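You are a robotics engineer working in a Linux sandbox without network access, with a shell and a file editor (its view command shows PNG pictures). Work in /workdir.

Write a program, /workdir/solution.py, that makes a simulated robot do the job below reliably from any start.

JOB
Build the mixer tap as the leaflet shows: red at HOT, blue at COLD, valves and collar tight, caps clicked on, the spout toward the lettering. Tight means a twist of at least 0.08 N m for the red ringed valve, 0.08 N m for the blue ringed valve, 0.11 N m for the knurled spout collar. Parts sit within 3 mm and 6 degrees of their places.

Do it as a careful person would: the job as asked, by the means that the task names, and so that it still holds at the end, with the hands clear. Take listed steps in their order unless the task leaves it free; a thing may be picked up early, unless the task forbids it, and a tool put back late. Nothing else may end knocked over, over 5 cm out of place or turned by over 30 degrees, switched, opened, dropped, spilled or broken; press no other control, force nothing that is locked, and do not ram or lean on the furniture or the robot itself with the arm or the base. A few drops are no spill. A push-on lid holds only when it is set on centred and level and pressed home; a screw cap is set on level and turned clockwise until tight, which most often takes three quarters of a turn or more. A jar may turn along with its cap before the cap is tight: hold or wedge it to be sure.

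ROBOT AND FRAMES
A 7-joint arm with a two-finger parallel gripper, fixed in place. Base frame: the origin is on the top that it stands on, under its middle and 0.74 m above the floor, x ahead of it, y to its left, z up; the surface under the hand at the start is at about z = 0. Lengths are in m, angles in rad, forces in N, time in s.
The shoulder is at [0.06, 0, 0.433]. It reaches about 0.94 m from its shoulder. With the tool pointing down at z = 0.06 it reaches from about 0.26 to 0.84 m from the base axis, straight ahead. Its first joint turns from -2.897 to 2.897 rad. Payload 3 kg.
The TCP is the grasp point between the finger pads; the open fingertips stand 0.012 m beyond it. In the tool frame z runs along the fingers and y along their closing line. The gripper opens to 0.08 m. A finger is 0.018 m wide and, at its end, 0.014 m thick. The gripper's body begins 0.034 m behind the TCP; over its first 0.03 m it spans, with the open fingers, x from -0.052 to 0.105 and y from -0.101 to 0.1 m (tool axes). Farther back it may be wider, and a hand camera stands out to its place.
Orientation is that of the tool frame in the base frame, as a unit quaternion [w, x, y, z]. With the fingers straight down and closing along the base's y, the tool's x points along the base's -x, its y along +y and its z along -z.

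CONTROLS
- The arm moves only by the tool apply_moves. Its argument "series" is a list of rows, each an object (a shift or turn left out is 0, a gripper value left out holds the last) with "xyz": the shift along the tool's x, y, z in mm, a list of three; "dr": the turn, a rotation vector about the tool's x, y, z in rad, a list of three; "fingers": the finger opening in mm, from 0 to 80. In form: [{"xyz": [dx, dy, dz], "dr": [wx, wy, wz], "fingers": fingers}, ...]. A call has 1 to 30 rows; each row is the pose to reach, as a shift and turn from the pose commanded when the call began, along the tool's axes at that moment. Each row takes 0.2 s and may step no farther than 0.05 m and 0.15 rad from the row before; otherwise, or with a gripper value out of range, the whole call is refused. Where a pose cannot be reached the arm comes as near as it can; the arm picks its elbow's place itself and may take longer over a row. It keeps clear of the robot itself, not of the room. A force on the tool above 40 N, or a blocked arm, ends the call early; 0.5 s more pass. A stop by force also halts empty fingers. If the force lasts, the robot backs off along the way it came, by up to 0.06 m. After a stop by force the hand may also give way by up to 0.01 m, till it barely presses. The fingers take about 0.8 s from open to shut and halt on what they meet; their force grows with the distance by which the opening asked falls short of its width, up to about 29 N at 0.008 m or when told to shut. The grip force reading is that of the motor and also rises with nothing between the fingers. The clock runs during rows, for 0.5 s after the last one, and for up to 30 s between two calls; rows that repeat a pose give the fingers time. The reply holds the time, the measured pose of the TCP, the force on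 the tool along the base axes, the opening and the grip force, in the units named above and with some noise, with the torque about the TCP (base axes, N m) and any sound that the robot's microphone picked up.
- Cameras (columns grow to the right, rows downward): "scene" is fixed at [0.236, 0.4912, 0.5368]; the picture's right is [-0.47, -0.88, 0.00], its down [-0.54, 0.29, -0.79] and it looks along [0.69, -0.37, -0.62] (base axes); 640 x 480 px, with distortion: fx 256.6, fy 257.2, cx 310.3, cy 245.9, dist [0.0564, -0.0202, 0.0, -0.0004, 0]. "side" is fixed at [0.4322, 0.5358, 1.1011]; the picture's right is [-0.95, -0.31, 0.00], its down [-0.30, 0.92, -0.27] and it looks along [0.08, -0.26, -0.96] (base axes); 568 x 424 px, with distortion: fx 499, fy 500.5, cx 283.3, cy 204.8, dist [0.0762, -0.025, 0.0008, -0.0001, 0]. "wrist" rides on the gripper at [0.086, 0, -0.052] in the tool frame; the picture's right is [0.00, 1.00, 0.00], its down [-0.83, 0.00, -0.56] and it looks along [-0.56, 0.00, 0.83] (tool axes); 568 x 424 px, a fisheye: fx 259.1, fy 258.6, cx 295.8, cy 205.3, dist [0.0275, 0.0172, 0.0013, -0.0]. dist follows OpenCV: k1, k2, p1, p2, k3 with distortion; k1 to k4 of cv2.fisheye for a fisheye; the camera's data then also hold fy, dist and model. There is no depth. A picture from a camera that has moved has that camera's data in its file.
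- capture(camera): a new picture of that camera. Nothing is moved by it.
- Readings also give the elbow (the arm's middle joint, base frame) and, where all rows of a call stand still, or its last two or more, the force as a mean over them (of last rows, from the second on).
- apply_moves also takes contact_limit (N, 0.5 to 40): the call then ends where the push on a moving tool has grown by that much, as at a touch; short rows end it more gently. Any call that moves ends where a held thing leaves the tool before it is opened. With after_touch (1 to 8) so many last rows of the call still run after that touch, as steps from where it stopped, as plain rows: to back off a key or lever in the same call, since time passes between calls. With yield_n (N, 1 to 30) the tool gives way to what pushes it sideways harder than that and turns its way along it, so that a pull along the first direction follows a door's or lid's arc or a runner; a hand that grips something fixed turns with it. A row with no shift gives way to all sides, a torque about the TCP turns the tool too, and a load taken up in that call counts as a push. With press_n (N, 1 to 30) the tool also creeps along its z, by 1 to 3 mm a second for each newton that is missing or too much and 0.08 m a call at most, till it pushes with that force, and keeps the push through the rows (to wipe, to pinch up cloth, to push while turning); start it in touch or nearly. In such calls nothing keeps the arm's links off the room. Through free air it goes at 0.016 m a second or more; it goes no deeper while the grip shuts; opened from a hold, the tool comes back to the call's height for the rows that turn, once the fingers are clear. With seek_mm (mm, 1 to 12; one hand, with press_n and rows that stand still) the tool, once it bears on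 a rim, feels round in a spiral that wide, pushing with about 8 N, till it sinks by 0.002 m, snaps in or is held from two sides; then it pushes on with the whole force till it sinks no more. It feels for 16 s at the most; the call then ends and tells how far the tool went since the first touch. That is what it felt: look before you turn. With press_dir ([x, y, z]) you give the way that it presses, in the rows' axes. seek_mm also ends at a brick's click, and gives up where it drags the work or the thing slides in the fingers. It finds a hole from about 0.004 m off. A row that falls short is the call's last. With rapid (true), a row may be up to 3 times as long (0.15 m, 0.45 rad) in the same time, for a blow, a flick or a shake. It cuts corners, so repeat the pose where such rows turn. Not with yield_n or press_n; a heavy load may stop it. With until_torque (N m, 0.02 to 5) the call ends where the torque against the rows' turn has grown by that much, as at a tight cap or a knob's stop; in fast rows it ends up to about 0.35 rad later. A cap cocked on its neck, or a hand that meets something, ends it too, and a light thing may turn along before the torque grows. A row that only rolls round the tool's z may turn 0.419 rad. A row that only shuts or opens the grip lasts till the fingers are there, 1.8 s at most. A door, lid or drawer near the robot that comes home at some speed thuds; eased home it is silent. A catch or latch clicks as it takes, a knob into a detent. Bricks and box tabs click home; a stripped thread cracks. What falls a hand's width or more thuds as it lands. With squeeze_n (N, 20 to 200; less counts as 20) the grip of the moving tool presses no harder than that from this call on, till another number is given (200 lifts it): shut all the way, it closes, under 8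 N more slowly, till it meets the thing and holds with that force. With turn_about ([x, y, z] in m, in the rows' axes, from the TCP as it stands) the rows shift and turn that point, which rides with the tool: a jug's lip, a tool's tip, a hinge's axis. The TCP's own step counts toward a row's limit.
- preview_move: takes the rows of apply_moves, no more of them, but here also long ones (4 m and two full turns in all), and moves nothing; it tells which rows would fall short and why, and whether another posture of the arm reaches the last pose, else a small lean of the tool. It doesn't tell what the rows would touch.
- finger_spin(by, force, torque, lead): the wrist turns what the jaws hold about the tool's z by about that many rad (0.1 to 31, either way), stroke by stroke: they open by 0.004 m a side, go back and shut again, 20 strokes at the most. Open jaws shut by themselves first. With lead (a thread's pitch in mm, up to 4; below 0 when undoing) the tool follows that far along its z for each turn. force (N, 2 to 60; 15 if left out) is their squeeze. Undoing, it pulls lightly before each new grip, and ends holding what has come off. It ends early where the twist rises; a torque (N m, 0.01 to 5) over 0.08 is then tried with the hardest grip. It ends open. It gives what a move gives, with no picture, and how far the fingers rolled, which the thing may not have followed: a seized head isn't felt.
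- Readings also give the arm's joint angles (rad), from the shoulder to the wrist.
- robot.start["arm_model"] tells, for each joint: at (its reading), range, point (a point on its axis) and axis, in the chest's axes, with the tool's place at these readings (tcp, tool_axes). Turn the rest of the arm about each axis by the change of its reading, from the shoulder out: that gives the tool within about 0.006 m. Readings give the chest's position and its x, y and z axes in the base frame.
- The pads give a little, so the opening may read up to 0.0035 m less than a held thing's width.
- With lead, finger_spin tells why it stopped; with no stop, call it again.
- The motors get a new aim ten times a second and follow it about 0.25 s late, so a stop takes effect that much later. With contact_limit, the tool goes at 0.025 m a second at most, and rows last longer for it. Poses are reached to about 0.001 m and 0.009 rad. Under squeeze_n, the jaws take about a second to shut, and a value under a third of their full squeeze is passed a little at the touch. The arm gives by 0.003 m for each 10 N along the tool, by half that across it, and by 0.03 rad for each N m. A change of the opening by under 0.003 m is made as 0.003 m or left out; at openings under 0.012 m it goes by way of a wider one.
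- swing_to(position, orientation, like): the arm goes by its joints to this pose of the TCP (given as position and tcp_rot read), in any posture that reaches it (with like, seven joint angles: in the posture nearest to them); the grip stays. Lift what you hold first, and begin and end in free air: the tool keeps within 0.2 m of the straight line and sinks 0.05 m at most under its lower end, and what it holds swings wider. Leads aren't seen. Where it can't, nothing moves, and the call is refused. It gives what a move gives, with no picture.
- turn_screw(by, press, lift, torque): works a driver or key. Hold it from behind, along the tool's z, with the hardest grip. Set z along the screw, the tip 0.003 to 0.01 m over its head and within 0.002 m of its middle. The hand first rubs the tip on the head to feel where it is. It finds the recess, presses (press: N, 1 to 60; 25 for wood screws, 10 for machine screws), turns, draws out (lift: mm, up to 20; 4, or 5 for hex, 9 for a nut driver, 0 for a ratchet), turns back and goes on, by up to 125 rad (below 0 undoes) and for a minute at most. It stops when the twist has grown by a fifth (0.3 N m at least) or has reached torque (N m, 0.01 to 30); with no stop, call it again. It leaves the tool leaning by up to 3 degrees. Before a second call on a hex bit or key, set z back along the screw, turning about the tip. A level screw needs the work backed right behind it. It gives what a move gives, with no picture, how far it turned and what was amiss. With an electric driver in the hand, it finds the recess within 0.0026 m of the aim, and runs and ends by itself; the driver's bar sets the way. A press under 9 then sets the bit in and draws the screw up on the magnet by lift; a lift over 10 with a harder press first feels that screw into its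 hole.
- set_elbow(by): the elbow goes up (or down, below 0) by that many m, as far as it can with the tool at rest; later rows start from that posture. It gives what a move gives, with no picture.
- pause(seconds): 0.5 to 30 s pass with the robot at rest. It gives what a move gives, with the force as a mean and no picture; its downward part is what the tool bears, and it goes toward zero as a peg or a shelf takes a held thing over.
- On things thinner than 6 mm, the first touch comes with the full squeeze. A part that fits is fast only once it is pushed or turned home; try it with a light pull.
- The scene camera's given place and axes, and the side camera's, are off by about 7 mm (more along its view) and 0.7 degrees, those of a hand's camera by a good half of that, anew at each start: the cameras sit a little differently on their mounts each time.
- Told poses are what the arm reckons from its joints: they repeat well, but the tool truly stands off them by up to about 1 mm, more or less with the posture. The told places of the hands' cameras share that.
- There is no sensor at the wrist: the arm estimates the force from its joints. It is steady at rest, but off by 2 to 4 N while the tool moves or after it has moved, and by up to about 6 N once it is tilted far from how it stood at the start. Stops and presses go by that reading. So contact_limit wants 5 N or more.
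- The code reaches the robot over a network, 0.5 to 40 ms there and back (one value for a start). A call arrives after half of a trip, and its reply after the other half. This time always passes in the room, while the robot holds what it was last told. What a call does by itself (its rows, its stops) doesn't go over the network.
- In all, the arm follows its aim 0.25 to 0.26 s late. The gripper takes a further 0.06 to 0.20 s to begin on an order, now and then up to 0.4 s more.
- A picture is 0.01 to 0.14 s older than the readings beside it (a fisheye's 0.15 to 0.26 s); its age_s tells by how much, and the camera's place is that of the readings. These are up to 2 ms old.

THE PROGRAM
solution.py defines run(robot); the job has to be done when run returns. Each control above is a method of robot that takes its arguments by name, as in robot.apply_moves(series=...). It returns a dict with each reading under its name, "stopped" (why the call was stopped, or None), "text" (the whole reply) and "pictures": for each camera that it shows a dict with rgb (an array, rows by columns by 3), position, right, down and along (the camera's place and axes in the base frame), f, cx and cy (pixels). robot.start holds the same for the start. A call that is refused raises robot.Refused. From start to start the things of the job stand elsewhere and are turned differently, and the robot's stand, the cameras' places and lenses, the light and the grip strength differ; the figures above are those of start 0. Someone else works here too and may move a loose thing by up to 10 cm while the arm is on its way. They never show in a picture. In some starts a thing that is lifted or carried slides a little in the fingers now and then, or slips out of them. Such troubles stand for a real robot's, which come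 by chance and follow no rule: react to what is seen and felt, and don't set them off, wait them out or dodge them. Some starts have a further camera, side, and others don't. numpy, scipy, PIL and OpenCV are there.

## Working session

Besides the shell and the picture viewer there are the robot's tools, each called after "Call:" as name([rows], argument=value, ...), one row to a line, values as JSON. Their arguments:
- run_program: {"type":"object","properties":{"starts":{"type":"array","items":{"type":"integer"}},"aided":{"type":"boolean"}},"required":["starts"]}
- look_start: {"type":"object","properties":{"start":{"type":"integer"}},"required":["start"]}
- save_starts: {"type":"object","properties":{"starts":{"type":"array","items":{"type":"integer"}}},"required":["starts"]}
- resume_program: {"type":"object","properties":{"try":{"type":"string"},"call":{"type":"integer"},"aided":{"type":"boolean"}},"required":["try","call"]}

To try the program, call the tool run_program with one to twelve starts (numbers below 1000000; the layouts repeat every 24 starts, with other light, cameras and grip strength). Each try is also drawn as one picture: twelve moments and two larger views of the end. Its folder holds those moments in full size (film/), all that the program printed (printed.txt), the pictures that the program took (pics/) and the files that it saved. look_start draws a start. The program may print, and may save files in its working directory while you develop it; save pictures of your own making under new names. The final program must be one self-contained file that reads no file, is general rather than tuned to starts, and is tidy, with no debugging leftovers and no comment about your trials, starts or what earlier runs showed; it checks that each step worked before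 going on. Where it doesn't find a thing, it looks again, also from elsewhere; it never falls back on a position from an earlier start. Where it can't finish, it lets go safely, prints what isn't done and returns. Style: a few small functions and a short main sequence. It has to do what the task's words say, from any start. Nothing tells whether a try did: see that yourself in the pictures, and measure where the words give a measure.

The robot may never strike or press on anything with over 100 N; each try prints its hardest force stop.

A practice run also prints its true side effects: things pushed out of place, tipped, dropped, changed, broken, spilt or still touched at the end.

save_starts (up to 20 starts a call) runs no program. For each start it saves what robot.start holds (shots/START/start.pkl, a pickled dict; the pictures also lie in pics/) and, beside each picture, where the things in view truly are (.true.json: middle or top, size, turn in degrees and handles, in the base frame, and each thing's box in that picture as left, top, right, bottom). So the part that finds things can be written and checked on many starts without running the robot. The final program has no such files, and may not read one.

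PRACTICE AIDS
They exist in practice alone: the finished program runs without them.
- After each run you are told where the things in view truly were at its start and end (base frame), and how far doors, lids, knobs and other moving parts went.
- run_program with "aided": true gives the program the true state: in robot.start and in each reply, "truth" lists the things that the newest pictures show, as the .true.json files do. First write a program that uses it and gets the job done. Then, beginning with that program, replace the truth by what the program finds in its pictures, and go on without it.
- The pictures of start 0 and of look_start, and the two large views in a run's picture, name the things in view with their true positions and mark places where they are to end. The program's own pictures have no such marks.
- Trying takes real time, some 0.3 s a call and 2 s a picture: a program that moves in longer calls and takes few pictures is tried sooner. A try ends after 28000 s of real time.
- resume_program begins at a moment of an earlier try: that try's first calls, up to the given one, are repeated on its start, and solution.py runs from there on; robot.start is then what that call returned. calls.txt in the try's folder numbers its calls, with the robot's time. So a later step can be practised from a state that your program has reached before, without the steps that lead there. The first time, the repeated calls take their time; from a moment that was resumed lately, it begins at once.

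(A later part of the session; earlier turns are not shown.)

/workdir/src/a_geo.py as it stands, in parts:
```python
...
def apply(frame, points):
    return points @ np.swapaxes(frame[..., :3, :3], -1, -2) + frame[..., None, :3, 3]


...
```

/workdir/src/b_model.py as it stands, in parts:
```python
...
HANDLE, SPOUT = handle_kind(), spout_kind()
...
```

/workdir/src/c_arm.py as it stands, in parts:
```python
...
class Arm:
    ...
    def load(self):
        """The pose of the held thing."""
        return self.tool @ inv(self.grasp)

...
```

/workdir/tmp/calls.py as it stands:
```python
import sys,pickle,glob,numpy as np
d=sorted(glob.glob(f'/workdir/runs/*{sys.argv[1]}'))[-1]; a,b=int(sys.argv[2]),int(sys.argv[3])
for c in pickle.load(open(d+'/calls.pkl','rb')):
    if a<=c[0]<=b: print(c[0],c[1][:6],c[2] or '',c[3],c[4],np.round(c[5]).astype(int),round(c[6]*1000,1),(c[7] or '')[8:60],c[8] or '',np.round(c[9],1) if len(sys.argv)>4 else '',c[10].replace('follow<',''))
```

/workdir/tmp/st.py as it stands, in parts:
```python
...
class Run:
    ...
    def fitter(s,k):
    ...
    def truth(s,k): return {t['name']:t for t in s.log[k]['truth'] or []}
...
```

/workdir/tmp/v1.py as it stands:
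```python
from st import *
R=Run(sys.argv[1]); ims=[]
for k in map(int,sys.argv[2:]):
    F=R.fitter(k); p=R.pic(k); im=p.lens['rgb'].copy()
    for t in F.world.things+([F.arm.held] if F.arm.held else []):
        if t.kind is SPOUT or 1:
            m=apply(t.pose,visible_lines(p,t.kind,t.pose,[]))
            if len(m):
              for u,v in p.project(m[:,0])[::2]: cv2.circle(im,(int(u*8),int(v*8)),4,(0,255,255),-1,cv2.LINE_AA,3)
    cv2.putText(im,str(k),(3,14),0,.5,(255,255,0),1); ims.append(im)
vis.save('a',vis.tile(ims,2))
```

Call:
run_program(starts=[96,97,98,99,100,101,102,103,104,105,106,119], aided=true)

```text
start 96: the program ran to its end; ended at 854 s after 442 calls; force stops 0; side effects: none; picture: runs/045_start96/film.png
truly, at the start (base frame, m): valve shroud middle [0.819, 0.31, 0.012], turned -178.0 degrees; cross handle middle [0.708, 0.453, 0.009], turned 49.0 degrees; valve shroud middle [0.316, 0.303, 0.012], turned -147.0 degrees; cross handle middle [0.381, 0.237, 0.009], turned 45.0 degrees; spout bush middle [0.459, 0.339, 0.02], turned -56.0 degrees; swan neck spout middle [0.522, -0.05, 0.106], turned -45.0 degrees; red ringed valve middle [0.735, 0.102, 0.011], turned -57.0 degrees; red handle cap middle [0.726, 0.382, 0.007], turned -12.0 degrees; blue ringed valve middle [0.631, 0.118, 0.011], turned -40.0 degrees; blue handle cap middle [0.415, -0.009, 0.007], turned -33.0 degrees; knurled spout collar middle [0.435, -0.167, 0.014], turned 111.0 degrees
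truly, at the end (base frame, m): valve shroud middle [0.643, 0.261, 0.086], turned 152.0 degrees; cross handle middle [0.644, 0.261, 0.107], turned 43.0 degrees; valve shroud middle [0.516, 0.134, 0.086], turned -177.0 degrees; cross handle middle [0.517, 0.134, 0.107], turned 44.0 degrees; spout bush middle [0.58, 0.198, 0.071], turned -83.0 degrees; swan neck spout middle [0.536, 0.239, 0.163], turned -133.0 degrees; red ringed valve middle [0.643, 0.262, 0.089], turned -132.0 degrees; red handle cap middle [0.643, 0.262, 0.123], turned -57.0 degrees; blue ringed valve middle [0.516, 0.134, 0.089], turned 29.0 degrees; blue handle cap middle [0.516, 0.134, 0.123], turned -47.0 degrees; knurled spout collar middle [0.58, 0.198, 0.082], turned -156.0 degrees
The tap is built. | cpu 76

start 97: the program ran to its end; ended at 927 s after 482 calls; force stops 0; side effects: none; picture: runs/045_start97/film.png
truly, at the start (base frame, m): valve shroud middle [0.524, 0.169, 0.012], turned 124.0 degrees; cross handle middle [0.521, -0.006, 0.009], turned 56.0 degrees; valve shroud middle [0.583, 0.556, 0.012], turned 102.0 degrees; cross handle middle [0.649, 0.272, 0.009], turned 119.0 degrees; spout bush middle [0.334, 0.095, 0.02], turned 143.0 degrees; swan neck spout middle [0.468, 0.545, 0.106], turned 135.0 degrees; red ringed valve middle [0.388, 0.395, 0.011], turned -32.0 degrees; red handle cap middle [0.267, 0.078, 0.007], turned 152.0 degrees; blue ringed valve middle [0.429, 0.44, 0.011], turned -20.0 degrees; blue handle cap middle [0.57, 0.478, 0.007], turned 1.0 degrees; knurled spout collar middle [0.725, 0.439, 0.014], turned -168.0 degrees
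truly, at the end (base frame, m): valve shroud middle [0.347, 0.233, 0.086], turned 154.0 degrees; cross handle middle [0.347, 0.234, 0.107], turned 135.0 degrees; valve shroud middle [0.474, 0.361, 0.086], turned 162.0 degrees; cross handle middle [0.474, 0.36, 0.107], turned 135.0 degrees; spout bush middle [0.41, 0.297, 0.071], turned 142.0 degrees; swan neck spout middle [0.452, 0.254, 0.163], turned 45.0 degrees; red ringed valve middle [0.347, 0.233, 0.089], turned -135.0 degrees; red handle cap middle [0.347, 0.233, 0.123], turned 152.0 degrees; blue ringed valve middle [0.474, 0.361, 0.089], turned -105.0 degrees; blue handle cap middle [0.474, 0.361, 0.123], turned 15.0 degrees; knurled spout collar middle [0.41, 0.297, 0.082], turned 88.0 degrees; leaflet middle [0.139, 0.469, 0.133], turned 51.0 degrees
The tap is built. | cpu 92

start 98: the program ran to its end; ended at 926 s after 479 calls; force stops 0; side effects: none; picture: runs/045_start98/film.png
truly, at the start (base frame, m): valve shroud middle [0.468, 0.34, 0.012], turned 32.0 degrees; cross handle middle [0.839, 0.177, 0.009], turned 109.0 degrees; valve shroud middle [0.331, -0.104, 0.012], turned 106.0 degrees; cross handle middle [0.354, 0.216, 0.009], turned 94.0 degrees; spout bush middle [0.639, 0.379, 0.02], turned -57.0 degrees; swan neck spout middle [0.558, -0.086, 0.106], turned -45.0 degrees; red ringed valve middle [0.705, -0.039, 0.011], turned 94.0 degrees; red handle cap middle [0.778, 0.4, 0.007], turned 37.0 degrees; blue ringed valve middle [0.622, 0.05, 0.011], turned -40.0 degrees; blue handle cap middle [0.485, -0.023, 0.007], turned 147.0 degrees; knurled spout collar middle [0.356, -0.009, 0.014], turned 111.0 degrees
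truly, at the end (base frame, m): valve shroud middle [0.679, 0.227, 0.086], turned 17.0 degrees; cross handle middle [0.679, 0.227, 0.107], turned 47.0 degrees; valve shroud middle [0.552, 0.1, 0.086], turned 151.0 degrees; cross handle middle [0.552, 0.099, 0.107], turned 45.0 degrees; spout bush middle [0.615, 0.163, 0.071], turned -55.0 degrees; swan neck spout middle [0.572, 0.205, 0.163], turned -135.0 degrees; red ringed valve middle [0.679, 0.226, 0.089], turned 16.0 degrees; red handle cap middle [0.679, 0.226, 0.123], turned 24.0 degrees; blue ringed valve middle [0.552, 0.099, 0.089], turned 45.0 degrees; blue handle cap middle [0.552, 0.099, 0.123], turned 162.0 degrees; knurled spout collar middle [0.615, 0.163, 0.082], turned 126.0 degrees
The tap is built. | cpu 97

start 99: the program ran to its end; ended at 971 s after 452 calls; force stops 0; side effects: none; picture: runs/045_start99/film.png
truly, at the start (base frame, m): valve shroud middle [0.758, -0.303, 0.012], turned 28.0 degrees; cross handle middle [0.796, -0.166, 0.009], turned -180.0 degrees; valve shroud middle [0.09, -0.317, 0.012], turned -116.0 degrees; cross handle middle [0.221, -0.255, 0.009], turned -111.0 degrees; spout bush middle [0.616, -0.102, 0.02], turned -88.0 degrees; swan neck spout middle [0.234, -0.405, 0.106], turned -90.0 degrees; red ringed valve middle [0.545, -0.377, 0.011], turned 37.0 degrees; red handle cap middle [0.577, -0.147, 0.007], turned 140.0 degrees; blue ringed valve middle [0.416, -0.446, 0.011], turned 87.0 degrees; blue handle cap middle [0.221, -0.324, 0.007], turned 103.0 degrees; knurled spout collar middle [0.124, -0.215, 0.014], turned -28.0 degrees
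truly, at the end (base frame, m): valve shroud middle [0.54, -0.27, 0.086], turned -47.0 degrees; cross handle middle [0.54, -0.27, 0.107], turned 180.0 degrees; valve shroud middle [0.361, -0.27, 0.086], turned -41.0 degrees; cross handle middle [0.36, -0.27, 0.107], turned -89.0 degrees; spout bush middle [0.45, -0.271, 0.07], turned -103.0 degrees; swan neck spout middle [0.45, -0.21, 0.163], turned 180.0 degrees; red ringed valve middle [0.54, -0.27, 0.089], turned -120.0 degrees; red handle cap middle [0.54, -0.27, 0.123], turned 141.0 degrees; blue ringed valve middle [0.36, -0.27, 0.089], turned -132.0 degrees; blue handle cap middle [0.36, -0.27, 0.123], turned 133.0 degrees; knurled spout collar middle [0.45, -0.27, 0.082], turned 18.0 degrees
The tap is built. | cpu 96

start 100: the program ran to its end; ended at 1100 s after 611 calls; force stops 1, the hardest at 40 N; side effects: none; picture: runs/045_start100/film.png
truly, at the start (base frame, m): valve shroud middle [0.404, 0.18, 0.012], turned -82.0 degrees; cross handle middle [0.489, 0.085, 0.009], turned -51.0 degrees; valve shroud middle [0.696, 0.094, 0.012], turned -75.0 degrees; cross handle middle [0.658, 0.005, 0.009], turned -176.0 degrees; spout bush middle [0.269, 0.252, 0.02], turned -36.0 degrees; swan neck spout middle [0.816, 0.355, 0.106], turned 90.0 degrees; red ringed valve middle [0.52, 0.407, 0.011], turned 117.0 degrees; red handle cap middle [0.366, 0.365, 0.007], turned -136.0 degrees; blue ringed valve middle [0.698, 0.402, 0.011], turned -115.0 degrees; blue handle cap middle [0.847, 0.185, 0.007], turned 124.0 degrees; knurled spout collar middle [0.825, 0.002, 0.014], turned 76.0 degrees
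truly, at the end (base frame, m): valve shroud middle [0.511, 0.22, 0.086], turned -83.0 degrees; cross handle middle [0.51, 0.22, 0.107], turned 0.0 degrees; valve shroud middle [0.691, 0.22, 0.086], turned -60.0 degrees; cross handle middle [0.69, 0.22, 0.107], turned 180.0 degrees; spout bush middle [0.6, 0.22, 0.07], turned -79.0 degrees; swan neck spout middle [0.6, 0.16, 0.163], turned 0.0 degrees; red ringed valve middle [0.51, 0.22, 0.089], turned 0.0 degrees; red handle cap middle [0.51, 0.22, 0.123], turned 179.0 degrees; blue ringed valve middle [0.69, 0.22, 0.089], turned -150.0 degrees; blue handle cap middle [0.69, 0.22, 0.123], turned 94.0 degrees; knurled spout collar middle [0.6, 0.22, 0.082], turned 46.0 degrees
Trying again: the hand met something
The tap is built. | cpu 102

start 101: the program ran to its end; ended at 874 s after 462 calls; force stops 0; side effects: none; picture: runs/045_start101/film.png
truly, at the start (base frame, m): valve shroud middle [0.456, 0.039, 0.012], turned -152.0 degrees; cross handle middle [0.275, 0.305, 0.009], turned -148.0 degrees; valve shroud middle [0.544, 0.061, 0.012], turned -57.0 degrees; cross handle middle [0.74, 0.133, 0.009], turned -86.0 degrees; spout bush middle [0.409, 0.102, 0.02], turned -21.0 degrees; swan neck spout middle [0.716, 0.355, 0.106], turned 90.0 degrees; red ringed valve middle [0.465, 0.399, 0.011], turned 93.0 degrees; red handle cap middle [0.275, 0.167, 0.007], turned -114.0 degrees; blue ringed valve middle [0.531, 0.31, 0.011], turned -90.0 degrees; blue handle cap middle [0.775, 0.266, 0.007], turned 148.0 degrees; knurled spout collar middle [0.792, 0.031, 0.014], turned -42.0 degrees
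truly, at the end (base frame, m): valve shroud middle [0.41, 0.22, 0.086], turned -92.0 degrees; cross handle middle [0.41, 0.22, 0.107], turned 179.0 degrees; valve shroud middle [0.591, 0.22, 0.086], turned -57.0 degrees; cross handle middle [0.59, 0.22, 0.107], turned -90.0 degrees; spout bush middle [0.5, 0.221, 0.07], turned -4.0 degrees; swan neck spout middle [0.5, 0.159, 0.163], turned 0.0 degrees; red ringed valve middle [0.41, 0.22, 0.089], turned 16.0 degrees; red handle cap middle [0.41, 0.22, 0.123], turned -128.0 degrees; blue ringed valve middle [0.59, 0.22, 0.089], turned -135.0 degrees; blue handle cap middle [0.59, 0.22, 0.123], turned 133.0 degrees; knurled spout collar middle [0.5, 0.22, 0.082], turned -12.0 degrees
The tap is built. | cpu 78

start 102: the program ran to its end; ended at 1029 s after 543 calls; force stops 3, the hardest at 40 N; side effects: none; picture: runs/045_start102/film.png
truly, at the start (base frame, m): valve shroud middle [0.405, 0.422, 0.012], turned -67.0 degrees; cross handle middle [0.728, 0.254, 0.009], turned -144.0 degrees; valve shroud middle [0.288, -0.028, 0.012], turned 125.0 degrees; cross handle middle [0.353, 0.221, 0.009], turned 129.0 degrees; spout bush middle [0.786, 0.437, 0.02], turned -52.0 degrees; swan neck spout middle [0.452, -0.121, 0.106], turned -45.0 degrees; red ringed valve middle [0.646, 0.116, 0.011], turned 81.0 degrees; red handle cap middle [0.762, 0.37, 0.007], turned -35.0 degrees; blue ringed valve middle [0.545, 0.037, 0.011], turned -63.0 degrees; blue handle cap middle [0.378, -0.072, 0.007], turned 106.0 degrees; knurled spout collar middle [0.299, -0.187, 0.014], turned -61.0 degrees
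truly, at the end (base frame, m): valve shroud middle [0.573, 0.191, 0.086], turned -112.0 degrees; cross handle middle [0.573, 0.191, 0.107], turned -136.0 degrees; valve shroud middle [0.446, 0.064, 0.086], turned 125.0 degrees; cross handle middle [0.446, 0.064, 0.107], turned 135.0 degrees; spout bush middle [0.509, 0.127, 0.071], turned 171.0 degrees; swan neck spout middle [0.467, 0.171, 0.163], turned -136.0 degrees; red ringed valve middle [0.573, 0.191, 0.089], turned -15.0 degrees; red handle cap middle [0.573, 0.191, 0.123], turned -21.0 degrees; blue ringed valve middle [0.445, 0.064, 0.089], turned 45.0 degrees; blue handle cap middle [0.445, 0.064, 0.123], turned 166.0 degrees; knurled spout collar middle [0.509, 0.127, 0.082], turned -27.0 degrees
Trying again: the hand met something
Trying again: the hand met something
Trying again: the hand met something
The tap is built. | cpu 115

start 103: the program ran to its end; ended at 881 s after 461 calls; force stops 0; side effects: none; picture: runs/045_start103/film.png
truly, at the start (base frame, m): valve shroud middle [0.777, 0.121, 0.012], turned 138.0 degrees; cross handle middle [0.577, 0.389, 0.009], turned 174.0 degrees; valve shroud middle [0.396, -0.197, 0.012], turned 7.0 degrees; cross handle middle [0.522, 0.291, 0.009], turned 74.0 degrees; spout bush middle [0.827, 0.328, 0.02], turned -136.0 degrees; swan neck spout middle [0.522, -0.121, 0.106], turned -45.0 degrees; red ringed valve middle [0.704, 0.06, 0.051], turned -135.0 degrees; red handle cap middle [0.841, 0.285, 0.007], turned -146.0 degrees; blue ringed valve middle [0.7, -0.013, 0.011], turned 117.0 degrees; blue handle cap middle [0.362, 0.029, 0.007], turned -126.0 degrees; knurled spout collar middle [0.328, 0.099,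 0.014], turned -161.0 degrees
truly, at the end (base frame, m): valve shroud middle [0.644, 0.191, 0.086], turned 168.0 degrees; cross handle middle [0.644, 0.191, 0.107], turned 134.0 degrees; valve shroud middle [0.517, 0.064, 0.086], turned 142.0 degrees; cross handle middle [0.516, 0.063, 0.107], turned 45.0 degrees; spout bush middle [0.58, 0.127, 0.071], turned 105.0 degrees; swan neck spout middle [0.536, 0.17, 0.162], turned -134.0 degrees; red ringed valve middle [0.643, 0.191, 0.089], turned -105.0 degrees; red handle cap middle [0.643, 0.191, 0.123], turned -147.0 degrees; blue ringed valve middle [0.516, 0.064, 0.089], turned -91.0 degrees; blue handle cap middle [0.516, 0.064, 0.123], turned -142.0 degrees; knurled spout collar middle [0.58, 0.127, 0.082], turned -162.0 degrees
The tap is built. | cpu 83

start 104: the program ran to its end; ended at 946 s after 497 calls; force stops 0; side effects: none; picture: runs/045_start104/film.png
truly, at the start (base frame, m): valve shroud middle [0.11, 0.45, 0.012], turned 42.0 degrees; cross handle middle [0.189, 0.141, 0.009], turned -91.0 degrees; valve shroud middle [0.734, 0.361, 0.012], turned -5.0 degrees; cross handle middle [0.499, 0.175, 0.009], turned 81.0 degrees; spout bush middle [0.403, 0.158, 0.02], turned 150.0 degrees; swan neck spout middle [0.616, 0.455, 0.106], turned 90.0 degrees; red ringed valve middle [0.39, 0.512, 0.011], turned 111.0 degrees; red handle cap middle [0.145, 0.286, 0.007], turned 101.0 degrees; blue ringed valve middle [0.442, 0.516, 0.011], turned -56.0 degrees; blue handle cap middle [0.661, 0.389, 0.007], turned -42.0 degrees; knurled spout collar middle [0.657, 0.302, 0.014], turned 27.0 degrees; leaflet middle [0.331, 0.653, 0.133], turned -4.0 degrees
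truly, at the end (base frame, m): valve shroud middle [0.31, 0.32, 0.086], turned 12.0 degrees; cross handle middle [0.31, 0.32, 0.107], turned -88.0 degrees; valve shroud middle [0.49, 0.32, 0.086], turned 86.0 degrees; cross handle middle [0.49, 0.32, 0.107], turned 90.0 degrees; spout bush middle [0.4, 0.321, 0.071], turned -180.0 degrees; swan neck spout middle [0.401, 0.259, 0.162], turned 0.0 degrees; red ringed valve middle [0.31, 0.32, 0.089], turned 15.0 degrees; red handle cap middle [0.31, 0.32, 0.123], turned 86.0 degrees; blue ringed valve middle [0.49, 0.32, 0.089], turned -105.0 degrees; blue handle cap middle [0.49, 0.32, 0.123], turned -73.0 degrees; knurled spout collar middle [0.4, 0.32, 0.082], turned 18.0 degrees
The tap is built. | cpu 79

start 105: the program ran to its end; ended at 912 s after 473 calls; force stops 1, the hardest at 40 N; side effects: none; picture: runs/045_start105/film.png
truly, at the start (base frame, m): valve shroud middle [0.813, 0.085, 0.012], turned -178.0 degrees; cross handle middle [0.432, 0.345, 0.009], turned -116.0 degrees; valve shroud middle [0.462, 0.208, 0.012], turned -86.0 degrees; cross handle middle [0.345, 0.051, 0.009], turned 52.0 degrees; spout bush middle [0.631, 0.313, 0.02], turned -161.0 degrees; swan neck spout middle [0.522, -0.121, 0.106], turned -45.0 degrees; red ringed valve middle [0.755, 0.035, 0.011], turned -74.0 degrees; red handle cap middle [0.756, 0.241, 0.007], turned 173.0 degrees; blue ringed valve middle [0.691, -0.032, 0.011], turned 109.0 degrees; blue handle cap middle [0.405, 0.006, 0.007], turned -71.0 degrees; knurled spout collar middle [0.43, -0.076, 0.014], turned 36.0 degrees
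truly, at the end (base frame, m): valve shroud middle [0.643, 0.191, 0.086], turned -133.0 degrees; cross handle middle [0.644, 0.191, 0.107], turned -134.0 degrees; valve shroud middle [0.517, 0.063, 0.086], turned -101.0 degrees; cross handle middle [0.516, 0.063, 0.107], turned 44.0 degrees; spout bush middle [0.58, 0.127, 0.071], turned 165.0 degrees; swan neck spout middle [0.537, 0.17, 0.162], turned -135.0 degrees; red ringed valve middle [0.643, 0.191, 0.089], turned -135.0 degrees; red handle cap middle [0.643, 0.191, 0.123], turned -171.0 degrees; blue ringed valve middle [0.516, 0.064, 0.089], turned -90.0 degrees; blue handle cap middle [0.516, 0.064, 0.123], turned -57.0 degrees; knurled spout collar middle [0.58, 0.127, 0.082], turned 97.0 degrees
The tap is built. | cpu 79

start 106: the program ran to its end; ended at 924 s after 492 calls; force stops 0; side effects: none; picture: runs/045_start106/film.png
truly, at the start (base frame, m): valve shroud middle [0.241, 0.072, 0.012], turned 129.0 degrees; cross handle middle [0.359, 0.125, 0.009], turned -63.0 degrees; valve shroud middle [0.833, 0.002, 0.012], turned 47.0 degrees; cross handle middle [0.646, -0.019, 0.009], turned -143.0 degrees; spout bush middle [0.503, -0.015, 0.02], turned 148.0 degrees; swan neck spout middle [0.816, 0.255, 0.106], turned 90.0 degrees; red ringed valve middle [0.615, 0.307, 0.011], turned 55.0 degrees; red handle cap middle [0.29, 0.213, 0.007], turned 149.0 degrees; blue ringed valve middle [0.63, 0.255, 0.051], turned 0.0 degrees; blue handle cap middle [0.851, 0.147, 0.007], turned -161.0 degrees; knurled spout collar middle [0.857, 0.2, 0.014], turned -7.0 degrees; leaflet middle [0.47, 0.45, 0.133], turned -1.0 degrees
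truly, at the end (base frame, m): valve shroud middle [0.51, 0.119, 0.086], turned 129.0 degrees; cross handle middle [0.51, 0.12, 0.107], turned -91.0 degrees; valve shroud middle [0.691, 0.12, 0.086], turned 17.0 degrees; cross handle middle [0.69, 0.12, 0.107], turned -90.0 degrees; spout bush middle [0.6, 0.12, 0.07], turned 163.0 degrees; swan neck spout middle [0.599, 0.06, 0.163], turned -1.0 degrees; red ringed valve middle [0.51, 0.12, 0.089], turned -6.0 degrees; red handle cap middle [0.51, 0.12, 0.123], turned 133.0 degrees; blue ringed valve middle [0.69, 0.12, 0.089], turned -15.0 degrees; blue handle cap middle [0.69, 0.12, 0.123], turned 154.0 degrees; knurled spout collar middle [0.6, 0.12, 0.082], turned 20.0 degrees
The tap is built. | cpu 81

start 119: the program ran to its end; ended at 1038 s after 584 calls; force stops 0; side effects: none; picture: runs/045_start119/film.png
truly, at the start (base frame, m): valve shroud middle [0.355, 0.147, 0.012], turned 172.0 degrees; cross handle middle [0.21, 0.195, 0.009], turned 71.0 degrees; valve shroud middle [0.781, 0.316, 0.012], turned -84.0 degrees; cross handle middle [0.52, 0.076, 0.009], turned -23.0 degrees; spout bush middle [0.42, 0.422, 0.02], turned 177.0 degrees; swan neck spout middle [0.766, 0.405, 0.106], turned 90.0 degrees; red ringed valve middle [0.49, 0.465, 0.011], turned 93.0 degrees; red handle cap middle [0.299, 0.312, 0.007], turned 21.0 degrees; blue ringed valve middle [0.572, 0.445, 0.011], turned -90.0 degrees; blue handle cap middle [0.716, 0.357, 0.007], turned 110.0 degrees; knurled spout collar middle [0.804, 0.164, 0.014], turned 180.0 degrees
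truly, at the end (base frame, m): valve shroud middle [0.461, 0.27, 0.086], turned 157.0 degrees; cross handle middle [0.46, 0.27, 0.107], turned -2.0 degrees; valve shroud middle [0.64, 0.269, 0.086], turned -130.0 degrees; cross handle middle [0.64, 0.27, 0.107], turned 1.0 degrees; spout bush middle [0.55, 0.27, 0.07], turned 134.0 degrees; swan neck spout middle [0.55, 0.21, 0.163], turned 0.0 degrees; red ringed valve middle [0.46, 0.27, 0.089], turned -14.0 degrees; red handle cap middle [0.46, 0.27, 0.123], turned 6.0 degrees; blue ringed valve middle [0.64, 0.27, 0.089], turned -166.0 degrees; blue handle cap middle [0.64, 0.27, 0.123], turned 94.0 degrees; knurled spout collar middle [0.55, 0.27, 0.082], turned -124.0 degrees
The tap is built. | cpu 87
```

```bash
cd /workdir/tmp; python3 dig.py 045 | cut -c1-420; grep -h "DBG spout " ../runs/045*/log.txt | sed 's/np.float64//g' | cut -c1-90 | awk '{print $3,$4,$5}' | tr '\n' ';'
```

```text
## 045_start100 
 >: [9]elbow 99 50; 
 >red valve at HOT 73: [14]laid red valve [355. 25. 11.] 90 0.3; 
 >blue valve at COLD 248: [23]plan inf inf; [23]slide plan 5.7; [24]event call 121 281.0 None stopped in row 4: the force on the tool passed its limit at 40 N (the readings are from af [690. 398. 34; [24]! hand met something; 
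 >blue valve at COLD 284: [26]plan inf inf; [26]slide plan 3.9; [27]slid [-17.1 23.7 -1.8] [-16.5 22.4 0. ]; [28]found blue valve 0.0 [687. 419. 10.] 0; [33]laid blue valve [352. 20. 11.] 90 -0.4; 
 >handle at COLD 654: [63]miss 0.0,-0.4,21.9 t1; 
 >blue cap at COLD 735: [77]miss -0.0,0.2,3.3 t29; 
 >bush 801: [85]miss -0.3,-0.3,29.0 t10; [87]miss 0.6,0.7,31.0 t10; [87]event call 490 856.8 None stopped in row 8: it sank and bears again, or is held from two sides; the commanded pose i [600. 220. 94; [87]seek [-0.7 -1.2 0.8] stoppe; 
 >collar 862: [93]miss 0.2,0.7,5.2 t10; 
 >spout 1019: [100]spout 0.6 [np.float64(0.6), np.float64(0.53)] [805. 355. 132.] [ 2.6 -0. -1.6]; [100]swivel -89.9 [-135.3 160.9 -60. ] [-0.5 0.7 89.9]; [105]spout 0.58 [np.float64(0.5), np.float64(0.56)] [625. 176. 190.] [ 0.5 -0. 0.2]; [105]swivel -28.8 [-1.6 -0.2 0.4] [-0.9 4.1 28.7]; [108]spout 0.6 [np.float64(0.57), np.float64(0.55)] [601. 170. 190.] [-0.2 0.8 0.7]; [108]The tap is built.; [108]end [('spout', 
## 045_start101 
 >: [2]elbow 106 59; 
 >red valve at HOT 70: [11]elbow 102 61; [14]laid red valve [660. 28. 11.] 90 -0.2; 
 >blue valve at COLD 237: [25]laid blue valve [667. 20. 11.] 90 -0.2; 
 >bush 643: [72]miss 0.2,-0.1,29.1 t0; [74]miss 0.1,-0.1,29.5 t0; [74]event call 374 680.0 None stopped in row 8: it sank and bears again, or is held from two sides; the commanded pose i [500. 220. 93; [74]seek [-1.1 -0.5 -0.3] stoppe; 
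 >spout 821: [85]spout 0.59 [np.float64(0.55), np.float64(0.57)] [704. 355. 132.] [ 2.3 0. -1.1]; [85]swivel -90.1 [-133.8 160.5 -59.5] [-1. 0.2 90.1]; [90]spout 0.59 [np.float64(0.55), np.float64(0.55)] [499. 169. 190.] [-0.4 -0.5 0.3]; [90]The tap is built.; [90]end [('spout', 5, 0.0, 57)];
## 045_start102 
 >: [4]elbow 91 39; 
 >red valve at HOT 70: [11]plan inf inf; [11]slide plan 0.5; [12]event call 45 89.0 None stopped in row 3: the force on the tool passed its limit at 40 N (the readings are from af [642. 117. 33.]; [12]! hand met something; 
 >blue valve at COLD 91: [13]plan inf inf; [13]slide plan 2.6; [14]slid [1.7 0. 0. ] [ 0.1 -0.2 0. ]; [18]laid blue valve [446. 302. 11.] 90 0.2; [21]elbow 116 22; 
 >red valve at HOT 281: [27]plan inf inf; [27]slide plan 0.3; [28]event call 146 309.7 None stopped in row 2: the force on the tool passed its limit at 40 N (the readings are from af [642. 117. 33; [28]! hand met something; 
 >red valve at HOT 312: [30]plan inf inf; [30]slide plan 0.2; [31]event call 166 349.1 None stopped in row 9: the force on the tool passed its limit at 40 N (the readings are from af [673. 117. 33; [31]! hand met something; 
 >red valve at HOT 352: [32]found red valve 0.0 [640. 116. 10.] 0; [37]laid red valve [444. 297. 11.] 90 -0.1; [39]elbow 132 27; 
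 >shroud at HOT 543: [45]elbow 139 53; 
 >spout 971: [96]spout 0.62 [np.float64(0.62), np.float64(0.57)] [ 459. -114. 132.] [-2. -1.6 -1.2]; [96]swivel -89.6 [-135.2 159.8 -59.2] [-0.9 1. 89.6]; [101]spout 0.6 [np.float64(0.58), np.float64(0.56)] [473. 163. 190.] [-0.1 0.3 0.5]; [101]The tap is built.; [101]end [('spout', 4, -136.0, 57)];
## 045_start103 
 >: [3]elbow 104 62; 
 >blue valve at COLD 203: [21]laid blue valve [405. 235. 11.] 90 0.1; [25]miss -0.2,-0.0,6.5 t49; [26]hand 0.27 [ 0.1 -0.1 -0.6] [ 0. -0. -0.]; [28]hand 0.27 [ 0.1 0.1 -0.6] [ 0.2 -0.1 -0.2]; 
 >blue cap at COLD 526: [57]elbow 102 55; 
 >red cap at HOT 567: [61]plan inf inf; [61]slide plan 5.4; [62]slid [ 1.2 -98.7 -0.4] [ 0. -100. 0.]; 
 >spout 820: [83]spout 0.62 [np.float64(0.61), np.float64(0.54)] [ 531. -114. 132.] [-2. -2.5 -1.6]; [83]swivel -89.9 [-135.4 161.3 -59.9] [-0.7 0.6 89.9]; [85]hand 0.66 [10. -1. -0.4] [ 0.3 2.9 -0. ]; [88]spout 0.61 [np.float64(0.6), np.float64(0.54)] [544. 163. 189.] [-1.4 0.8 -0.8]; [88]The tap is built.; [88]end [('spout', 5, -134.0, 56)];
## 045_start104 
 >red valve at HOT 70: [14]laid red valve [640. 127. 11.] 90 -0.1; 
 >blue valve at COLD 237: [22]plan inf inf; [22]slide plan 2.7; [23]slid [0.6 1. 0.4] [-0.1 0.1 0. ]; [27]laid blue valve [648. 120. 11.] 90 -0.4; 
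 >handle at HOT 516: [49]unwind [-0.85 -1.06 2.11 2.88 1.73 1.33 -3.58]; [49]swing refused [-2.01 0.94 2.47 2.96 -0.23 1.33 -2.24]; 
 >handle at COLD 571: [52]unwind [-1.56 -0.41 2.41 2.43 0.78 0.9 -2.96]; 
 >red cap at HOT 660: [65]elbow 99 37; 
 >spout 890: [85]spout 0.58 [np.float64(0.56), np.float64(0.52)] [606. 454. 132.] [ 2.7 -0. -1.9]; [85]swivel -90.0 [-134.7 161.8 -60.6] [-0.4 0.2 90. ]; [90]spout 0.57 [np.float64(0.52), np.float64(0.55)] [401. 268. 190.] [ 1.2 -1. 0.2]; [90]The tap is built.; [90]end [('spout', 5, 0.0, 56)];
## 045_start105 
 >: [5]elbow 97 49; 
 >red valve at HOT 73: [14]laid red valve [613. 444. 11.] 90 -0.2; 
 >blue valve at COLD 232: [25]laid blue valve [615. 438. 11.] 90 -0.1; 
 >handle at HOT 470: [48]miss -0.2,-0.2,22.8 t1; 
 >bush 613: [74]miss -0.0,-0.1,29.4 t1; [76]miss -0.2,-0.2,30.7 t1; [76]event call 370 651.2 None stopped in row 8: it sank and bears again, or is held from two sides; the commanded pose i [580. 128. 94; [76]seek [-1.1 -1. 1.5] stoppe; 
 >collar 656: [84]spin 0.2 13.788 6 the force on the tool passed its limit at 40 N (the readings are from after the stop); the commanded pose is now; 
 >spout 825: [87]spout 0.61 [np.float64(0.59), np.float64(0.53)] [ 531. -114. 132.] [-1.6 -2.4 -1.5]; [87]swivel -89.9 [-136.8 160.7 -59.8] [-0.3 1.2 89.9]; [92]spout 0.59 [np.float64(0.59), np.float64(0.52)] [544. 165. 189.] [ 0.3 2.1 -0.5]; [92]swivel 2.5 [-1.1 0.6 -0.1] [ 0.1 4.5 -2.5]; [95]spout 0.62 [np.float64(0.59), np.float64(0.56)] [543. 163. 189.] [ 1. -1.3 0.5]; [95]The tap is built.; [95]end [('spout', 5,
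## 045_start106 
 >: [1]elbow 174 46; [6]elbow 95 55; [13]elbow 119 53; 
 >red valve at HOT 235: [22]plan inf 9.6; [22]slide plan 1.9; [23]slid [-7.7 9.4 0.5] [-8.5 8.6 0. ]; [27]laid red valve [401. -72. 11.] 90 -0.2; [30]elbow 150 121; 
 >bush 652: [74]miss 0.2,0.0,29.1 t1; [76]miss 0.3,-0.0,29.8 t0; [76]event call 387 691.5 None stopped in row 8: it sank and bears again, or is held from two sides; the commanded pose i [600. 120. 93; [76]seek [-1.8 -0.7 -0.1] stoppe; 
 >collar 697: [79]plan inf inf; [79]slide plan 5.4; [80]slid [ 1.4 -98.6 -1.7] [ 0. -100. 0.]; 
 >spout 873: [89]spout 0.59 [np.float64(0.58), np.float64(0.55)] [807. 255. 132.] [ 2.6 0.2 -1.6]; [89]swivel -90.0 [-134.8 160.1 -59.7] [-1. 0.8 90. ]; [91]hand 0.74 [13.4 0.7 -3.2] [-0.2 4.1 0. ]; [92]miss 0.1,0.2,4.8 t4; [94]spout 0.59 [np.float64(0.54), np.float64(0.55)] [600. 69. 189.] [-1.1 -0.8 0.1]; [94]The tap is built.; [94]end [('spout', 4, -1.0, 57)];
## 045_start119 
 >: [3]elbow 107 52; 
 >blue valve at COLD 76: [10]elbow 98 45; [14]laid blue valve [679. 70. 11.] 90 -0.0; [19]hand 0.0 [0.4 0.1 0.5] [-0.1 0. 0.1]; 
 >red valve at HOT 235: [25]laid red valve [666. 75. 11.] 90 -0.1; 
 >handle at HOT 499: [48]miss 0.2,0.1,22.9 t9; 
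 >blue cap at COLD 624: [65]plan inf inf; [65]slide plan 4.0; [66]slid [ 70. -69.8 0.7] [ 70.7 -70.7 0. ]; 
 >spout 873: [87]spout 0.61 [np.float64(0.65), np.float64(0.48)] [757. 405. 132.] [ 2.8 0.2 -1.9]; [87]swivel -89.8 [-135.1 161.1 -60.3] [-0.7 0.5 89.8]; [90]miss -0.5,-0.2,31.2 t12; [91]hand 0.53 [ 7.8 -0.8 -3.5] [ 0.3 2.5 -0. ]; [92]miss -0.6,-0.6,32.4 t14; [94]miss 0.4,0.3,32.7 t14; [96]miss 0.7,0.8,32.7 t14; [98]miss -1.3,-0.5,32.9 t14; [100]miss 0.5,0.6,32.7 t15; [102]miss -0.1,0.0,3.7 t15; [104]spout 0.6 [np.fl
## 045_start96 
 >: [5]elbow 100 40; 
 >blue valve at COLD 73: [14]laid blue valve [553. 460. 11.] 90 0.1; 
 >red valve at HOT 230: [25]laid red valve [559. 458. 11.] 90 0.2; 
 >spout 794: [83]spout 0.57 [np.float64(0.57), np.float64(0.49)] [530. -43. 132.] [-1.5 -2.7 -1.7]; [83]swivel -89.9 [-136.2 161.3 -60.1] [-0.5 0.7 89.9]; [88]spout 0.61 [np.float64(0.59), np.float64(0.55)] [544. 233. 190.] [-1.4 -0.9 0.4]; [88]The tap is built.; [88]end [('spout', 4, -133.0, 57)];
## 045_start97 
 >: [2]elbow 96 62; [9]elbow 111 58; 
 >red valve at HOT 75: [11]plan inf 9.5; [11]slide plan 4.0; [12]slid [-10.4 -3.7 0.6] [-11. -4.6 0. ]; [16]laid red valve [383. -7. 11.] 90 0.8; [19]elbow 130 28; 
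 >blue valve at COLD 263: [24]plan inf inf; [24]slide plan 6.9; [25]slid [-5.4 -7.4 0.1] [-7.3 -8.6 0. ]; [29]laid blue valve [383. -7. 11.] 90 -0.3; 
 >shroud at COLD 519: [48]height -3.0 0.51; 
 >blue cap at COLD 634: [63]elbow 123 31; 
 >spout 879: [87]spout 0.59 [np.float64(0.54), np.float64(0.58)] [460. 537. 132.] [ 2.4 1.7 -1.3]; [87]swivel -90.1 [-133.5 160.4 -59.4] [-1.2 0.6 90.1]; [92]spout 0.58 [np.float64(0.56), np.float64(0.53)] [446. 260. 190.] [-0.2 -0.8 0.2]; [92]The tap is built.; [92]end [('spout', 4, 45.0, 57)];
## 045_start98 
 >blue valve at COLD 80: [14]laid blue valve [474. 255. 11.] 90 0.3; 
 >red valve at HOT 231: [22]plan inf inf; [22]slide plan 8.1; [23]slid [13.5 5.6 -0.2] [12. 5.7 0. ]; [24]slide plan 4.5; [25]slid [ 4.9 -1. -0.2] [ 3.7 -2.6 0. ]; [29]laid red valve [481. 247. 11.] 89 0.9; 
 >bush 685: [72]elbow 114 44; 
 >spout 863: [87]spout 0.59 [np.float64(0.6), np.float64(0.5)] [566. -77. 132.] [-3.1 -1.2 -1.2]; [87]swivel -89.1 [-134.4 160.7 -59.4] [-0.8 0.8 89.1]; [92]spout 0.59 [np.float64(0.56), np.float64(0.56)] [579. 200. 189.] [-1.2 1.3 -0.4]; [92]The tap is built.; [92]end [('spout', 4, -135.0, 57)];
## 045_start99 
 >blue valve at COLD 71: [14]laid blue valve [482. -69. 11.] 90 -0.3; [19]hand 0.33 [-0.2 0. 0.6] [ 0.1 0.4 -0.1]; 
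 >red valve at HOT 230: [22]plan inf inf; [22]slide plan 0.1; [22]elbow 101 52; [23]slid [ 92.4 -38.1 0.8] [ 92.4 -38.4 0. ]; 
 >shroud at COLD 431: [40]elbow 174 174; 
 >spout 906: [89]spout 0.59 [np.float64(0.58), np.float64(0.54)] [ 245. -404. 132.] [-2.8 0.1 -1.6]; [89]swivel -89.9 [-134.9 160.4 -59.7] [-0.9 0.9 89.9]; [94]spout 0.62 [np.float64(0.58), np.float64(0.57)] [ 451. -218. 189.] [ 0.3 0.6 -0.3]; [94]The tap is built.; [94]end [('spout', 4, 180.0, 57)];
0.6 [(0.6), (0.53)];0.58 [(0.5), (0.56)];0.6 [(0.57), (0.55)];0.59 [(0.55), (0.57)];0.59 [(0.55), (0.55)];0.62 [(0.62), (0.57)];0.6 [(0.58), (0.56)];0.62 [(0.61), (0.54)];0.61 [(0.6), (0.54)];0.58 [(0.56), (0.52)];0.57 [(0.52), (0.55)];0.61 [(0.59), (0.53)];0.59 [(0.59), (0.52)];0.62 [(0.59), (0.56)];0.59 [(0.58), (0.55)];0.59 [(0.54), (0.55)];0.61 [(0.65), (0.48)];0.6 [(0.57), (0.54)];0.59 [(0.56), (0.54)];0.57 [(0.57), (0.49)];0.61 [(0.59), (0.55)];0.59 [(0.54), (0.58)];0.58 [(0.56), (0.53)];0.59 [(0.6), (0.5)];0.59 [(0.56), (0.56)];0.59 [(0.58), (0.54)];0.62 [(0.58), (0.57)];
```

```bash
cd /workdir/tmp; python3 calls.py 045_start102 41 46; python3 calls.py 045_start102 143 147;  python3 calls.py 045_start102 163 167; python3 calls.py 045_start100 118 122;  grep -B4 -A4 "13.788" ../runs/045_start105/log.txt | cut -c1-220; grep -A22 '^\[88\]' ../runs/045_start119/log.txt | cut -c1-120; cat v4.py; python3 - <<'E'
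from st import *
R=Run('045_start119')
for k in (88,89,90,91,92,94,100,102):
    t=R.truth(k).get('swan neck spout'); F=R.fitter(k)
    if t and F.arm.held: 
        P=apply(F.arm.load,SPOUT.points)
        print(k,{a:t[a] for a in ('centre','tilt','yaw','foot_top_z')},'| model z',np.round([P[:,2].min(),P[:,2].max()],1), 'tilt',np.round(np.degrees(np.arccos(F.arm.load[2,2])),1),np.round(apply(F.arm.load,np.array([[54,0,101.]]))[0],1))
E
```

```text
42 apply_ {'contact_limit': 12} 2 [638.  116.8  39.4] [-1  1  0] 0.0    do<line<settle
43 apply_ {'contact_limit': 5} 8 [638.7 116.2  33.3] [0 0 3] 0.0 in row 5: the force on the tool changed by as much a   do<line<slide
44 apply_  1 [638.7 116.2  33.2] [-3  0  6] 0.0    do<line<slide
45 apply_ {'contact_limit': 16} 25 [641.6 116.9  33.1] [0 0 0] 0.0 in row 3: the force on the tool passed its limit at    do<line<slide
46 apply_  2 [641.5 116.8  33.1] [0 0 0] 14.1    do<fingers<recover<build
143 apply_ {'contact_limit': 12} 2 [640.7 117.2  38.2] [ 0  0 -2] 0.0    do<line<settle
144 apply_ {'contact_limit': 5} 8 [640.9 116.9  33.2] [-1  1 -2] 0.0 in row 5: the force on the tool changed by as much a   do<line<slide
145 apply_  1 [641.1 117.   33.2] [-3  1  5] 0.0    do<line<slide
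146 apply_ {'contact_limit': 16} 25 [641.9 116.9  33.3] [ 0  1 -2] 0.0 in row 2: the force on the tool passed its limit at    do<line<slide
147 apply_  2 [641.9 116.9  33.2] [ 0  1 -3] 14.1    do<fingers<recover<build
163 apply_ {'contact_limit': 12} 2 [642.1 117.7  39.1] [ 0  0 -1] 0.0    do<line<settle
164 apply_ {'contact_limit': 5} 8 [642.4 117.6  33.2] [0 1 0] 0.0 in row 5: the force on the tool changed by as much a   do<line<slide
165 apply_  1 [642.7 117.7  33.2] [-3  0  7] 0.0    do<line<slide
166 apply_ {'contact_limit': 16} 25 [672.8 117.4  33. ] [ 0  0 -1] 9.9 in row 9: the force on the tool passed its limit at    do<line<slide
167 apply_  2 [673.  117.6  33.1] [ 0  0 -1] 24.3    do<fingers<recover<build
118 apply_ {'contact_limit': 12} 2 [694.6 395.2  39.3] [-1 -1  0] 0.0    do<line<settle
119 apply_ {'contact_limit': 5} 8 [695.  395.5  34.2] [0 0 0] 0.0 in row 6: the force on the tool changed by as much a   do<line<slide
120 apply_  1 [695.4 396.6  34.2] [-2  0  5] 0.0    do<line<slide
121 apply_ {'contact_limit': 16} 11 [690.3 398.   34.4] [-1  1  1] 0.0 in row 4: the force on the tool passed its limit at    do<line<slide
122 apply_  2 [690.3 397.9  34.5] [-1  1  1] 14.0    do<fingers<recover<build
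DBG aim [ 0.1 -0.  -0.3]
DBG foot [-0.3  0.4  0.8] tilt 0 [ 0.2  0.6  0.   2.2 -0.   0.3 -0.5]
[83]DBG hand 0.67 [ 0.  -0.1 -0.1] [ 0.1  0.1 -0. ]
[84]DBG aim [-0.  -0.2 -0. ]
DBG spin 0.2 13.788 6 the force on the tool passed its limit at 40 N (the readings are from after the stop); the commanded pose is now the measured one 68.6 [ 0.4  0.6 -0.1  2.2  0.3  0.3  0.6]
DBG spin 0.2 5.376 8 the twist at the wrist rose to the torque asked for 67.6 [-0.   0.6  0.2  2.2 -0.4  0.4 -1.2]
[85]DBG aim [-0.1 -0.2 -0.1]
DBG height 0.0 0.6
DBG == spout 825.0
[88]DBG refit spout 0.6 [0.5 0.  0.3]
DBG grip spout 20.7 22 cost 3.7 tilt 9 [ 0.5  1.1 -0.   1.1 -0.1  0.9  0.6]
[89]DBG hand 0.54 [ 5.5  0.5 -2.2] [-0.2  1.7 -0. ]
[90]DBG aim [-0.1 -0.2 -0.5]
DBG foot [-0.5 -0.2 31.2] tilt 12 [ 0.7  0.2 -0.2  2.2 -0.2  0.8  1.7]
[91]DBG hand 0.53 [ 7.8 -0.8 -3.5] [ 0.3  2.5 -0. ]
[92]DBG aim [ 0.1 -0.3 -0.2]
DBG foot [-0.6 -0.6 32.4] tilt 14 [ 0.6  0.2 -0.2  2.2 -0.3  0.8  1.8]
[93]DBG hand 0.52 [ 0.1 -2.  -0.1] [0.6 0.  0. ]
[94]DBG aim [-0.3 -0.1 -0.4]
DBG foot [ 0.4  0.3 32.7] tilt 14 [ 0.6  0.2 -0.2  2.2 -0.3  0.7  1.8]
[95]DBG hand 0.53 [-0.  -0.4  0. ] [ 0.1 -0.   0. ]
[96]DBG aim [-0.   0.3 -0.2]
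DBG foot [ 0.7  0.8 32.7] tilt 14 [ 0.6  0.2 -0.1  2.2 -0.3  0.7  1.8]
[97]DBG hand 0.55 [ 0.3  0.9 -0.1] [-0.3  0.1 -0. ]
[98]DBG aim [-0.3  0.1 -0.1]
DBG foot [-1.3 -0.5 32.9] tilt 14 [ 0.6  0.2 -0.1  2.2 -0.3  0.8  1.8]
[99]DBG hand 0.49 [ 1.  -0.1 -0.5] [ 0.   0.3 -0. ]
[100]DBG aim [-0.   0.1 -0.2]
DBG foot [ 0.5  0.6 32.7] tilt 15 [ 0.6  0.2 -0.1  2.2 -0.3  0.7  1.8]
[101]DBG hand 0.48 [-0.5  0.7  0.2] [-0.2 -0.1 -0. ]
[102]DBG aim [-0.3 -0.  -0.3]
DBG foot [-0.1  0.   3.7] tilt 15 [ 0.6  0.3 -0.1  2.2 -0.4  0.7  1.8]
"""v4.py RUN:K ...: held spout, flange crop with pose believed after the picture"""
from st import *
ims=[]
for spec in sys.argv[1:]:
    run,k=spec.split(':'); k=int(k); R=Run(run); p=R.pic(k); pl=R.log[k]['state']['tool']@inv(R.log[k+1]['state']['grasp'])
    c=apply(pl,np.array([[0,0,45.]]))[0]
    im=p.lens['rgb']; u,v=np.round(p.project(c)).astype(int); S=5
    cr=cv2.resize(im[v-22:v+26,u-20:u+20],None,fx=S,fy=S,interpolation=cv2.INTER_CUBIC)
    for a,b in p.project(apply(pl,visible_lines(p,SPOUT,pl,[]))[:,0])[::2]: cv2.circle(cr,(int(((a-u+20.5)*S-.5)*8),int(((b-v+22.5)*S-.5)*8)),7,(0,255,255),-1,cv2.LINE_AA,3)
    cv2.putText(cr,spec[-5:],(3,14),0,.45,(255,255,0),1); ims.append(cr)
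vis.save('a',vis.tile(ims,6))
89 {'centre': [0.576, 0.105, 0.219], 'tilt': 1, 'yaw': 29.0, 'foot_top_z': [0.118, 0.321]} | model z [117. 318.] tilt 0.1 [578.  102.7 218.1]
90 {'centre': [0.577, 0.222, 0.22], 'tilt': 1, 'yaw': 29.0, 'foot_top_z': [0.117, 0.322]} | model z [117.3 318.2] tilt 0.3 [577.8 222.7 218.3]
91 {'centre': [0.574, 0.105, 0.217], 'tilt': 1, 'yaw': 29.0, 'foot_top_z': [0.115, 0.318]} | model z [116.7 317.7] tilt 0.3 [577.6 102.5 217.8]
92 {'centre': [0.578, 0.223, 0.217], 'tilt': 2, 'yaw': 29.0, 'foot_top_z': [0.114, 0.321]} | model z [117.  318.1] tilt 0.7 [578.6 223.1 218.2]
94 {'centre': [0.577, 0.222, 0.218], 'tilt': 1, 'yaw': 30.0, 'foot_top_z': [0.115, 0.32]} | model z [117.7 318.2] tilt 0.5 [577.7 222.7 218.4]
100 {'centre': [0.576, 0.221, 0.217], 'tilt': 2, 'yaw': 29.0, 'foot_top_z': [0.114, 0.321]} | model z [116.8 317.9] tilt 0.4 [577.3 222.  217.9]
102 {'centre': [0.577, 0.222, 0.218], 'tilt': 2, 'yaw': 29.0, 'foot_top_z': [0.115, 0.321]} | model z [117.5 318.5] tilt 0.4 [578.8 222.9 218.6]
```

```bash
cd /workdir/tmp; python3 v4.py 045_start119:89 045_start119:91 045_start119:93 045_start119:99 045_start119:101 045_start103:85 045_start106:91 045_start96:85 045_start97:89 045_start98:89 045_start99:91 045_start100:102; python3 v1.py 045_start119 91 92 >/dev/null 2>&1; cp a.png b.png; python3 v4.py 045_start119:89 045_start119:91 045_start119:93 045_start119:99 045_start119:101 045_start103:85 045_start106:91 045_start96:85 045_start97:89 045_start98:89 045_start99:91 045_start100:102; grep -h -A40 "== spout" ../runs/045*/log.txt | grep -E "hand|foot" | cut -c1-70 | sed 's/DBG//; s/tilt.*//' | tr -s ' ' | tr '\n' ';'
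```

```text
[102] hand 0.49 [ 3.8 -0.6 -1.5] [ 0.2 1.2 -0. ]; foot [ 1. 0.8 -1.5] ; end [('shroud', 0, -83.0, 74), ('handle', 0, 0.0, 98), ('shroud', ;[87] hand 0.54 [ 1.8 -0.8 -0. ] [ 0.2 0.5 -0. ]; foot [-0.2 -0.3 -0.1] ; end [('shroud', 0, -92.0, 74), ('handle', 0, 179.0, 98), ('shroud';[98] hand 0.69 [ 1.8 1.1 -0.1] [-0.3 0.5 -0. ]; foot [ 1. -0.8 0.4] ; end [('shroud', 0, -112.0, 74), ('handle', 0, -136.0, 98), ('shrou;[85] hand 0.66 [10. -1. -0.4] [ 0.3 2.9 -0. ]; foot [ 0.4 -0.5 2.3] ; end [('shroud', 0, 168.0, 74), ('handle', 0, 134.0, 98), ('shroud';[87] hand 0.71 [2. 2. 0.2] [-0.6 0.6 -0. ]; foot [-0.3 0.8 -0.8] ; end [('shroud', 0, 12.0, 74), ('handle', 0, -88.0, 98), ('shroud',;[89] hand 0.63 [ 3.3 1.2 -0.1] [-0.3 1. -0. ]; foot [ 0.5 -1.1 0.1] ; end [('shroud', 0, -133.0, 74), ('handle', 0, -134.0, 98), ('shrou;[91] hand 0.74 [13.4 0.7 -3.2] [-0.2 4.1 0. ]; foot [0.1 0.2 4.8] ; end [('shroud', 0, 129.0, 74), ('handle', 0, -91.0, 98), ('shroud';[89] hand 0.54 [ 5.5 0.5 -2.2] [-0.2 1.7 -0. ]; foot [-0.5 -0.2 31.2] ;[91] hand 0.53 [ 7.8 -0.8 -3.5] [ 0.3 2.5 -0. ]; foot [-0.6 -0.6 32.4] ;[93] hand 0.52 [ 0.1 -2. -0.1] [0.6 0. 0. ]; foot [ 0.4 0.3 32.7] ;[95] hand 0.53 [-0. -0.4 0. ] [ 0.1 -0. 0. ]; foot [ 0.7 0.8 32.7] ;[97] hand 0.55 [ 0.3 0.9 -0.1] [-0.3 0.1 -0. ]; foot [-1.3 -0.5 32.9] ;[99] hand 0.49 [ 1. -0.1 -0.5] [ 0. 0.3 -0. ]; foot [ 0.5 0.6 32.7] ;[101] hand 0.48 [-0.5 0.7 0.2] [-0.2 -0.1 -0. ]; foot [-0.1 0. 3.7] ; end [('shroud', 0, 157.0, 74), ('handle', 0, -2.0, 98), ('shroud',;[85] hand 0.62 [ 1.3 -0.3 0.1] [0.1 0.4 0. ]; foot [ 0.1 1. -1. ] ; end [('shroud', 0, 152.0, 74), ('handle', 0, 43.0, 98), ('shroud',;[89] hand 0.52 [ 1. -0.3 -0.2] [0.1 0.3 0. ]; foot [ 0.5 0.5 -0.2] ; end [('shroud', 0, 154.0, 74), ('handle', 0, 135.0, 98), ('shroud';[89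] hand 0.62 [-0.3 0.9 -0. ] [-0.3 -0.1 -0. ]; foot [-0.9 -0.3 -1.4] ; end [('shroud', 0, 17.0, 74), ('handle', 0, 47.0, 98), ('shroud', ;[91] hand 0.66 [ 0.5 -0.9 -0. ] [0.3 0.2 0. ]; foot [-0.4 -0.8 -0.5] ; end [('shroud', 0, -47.0, 74), ('handle', 0, 180.0, 98), ('shroud';
```

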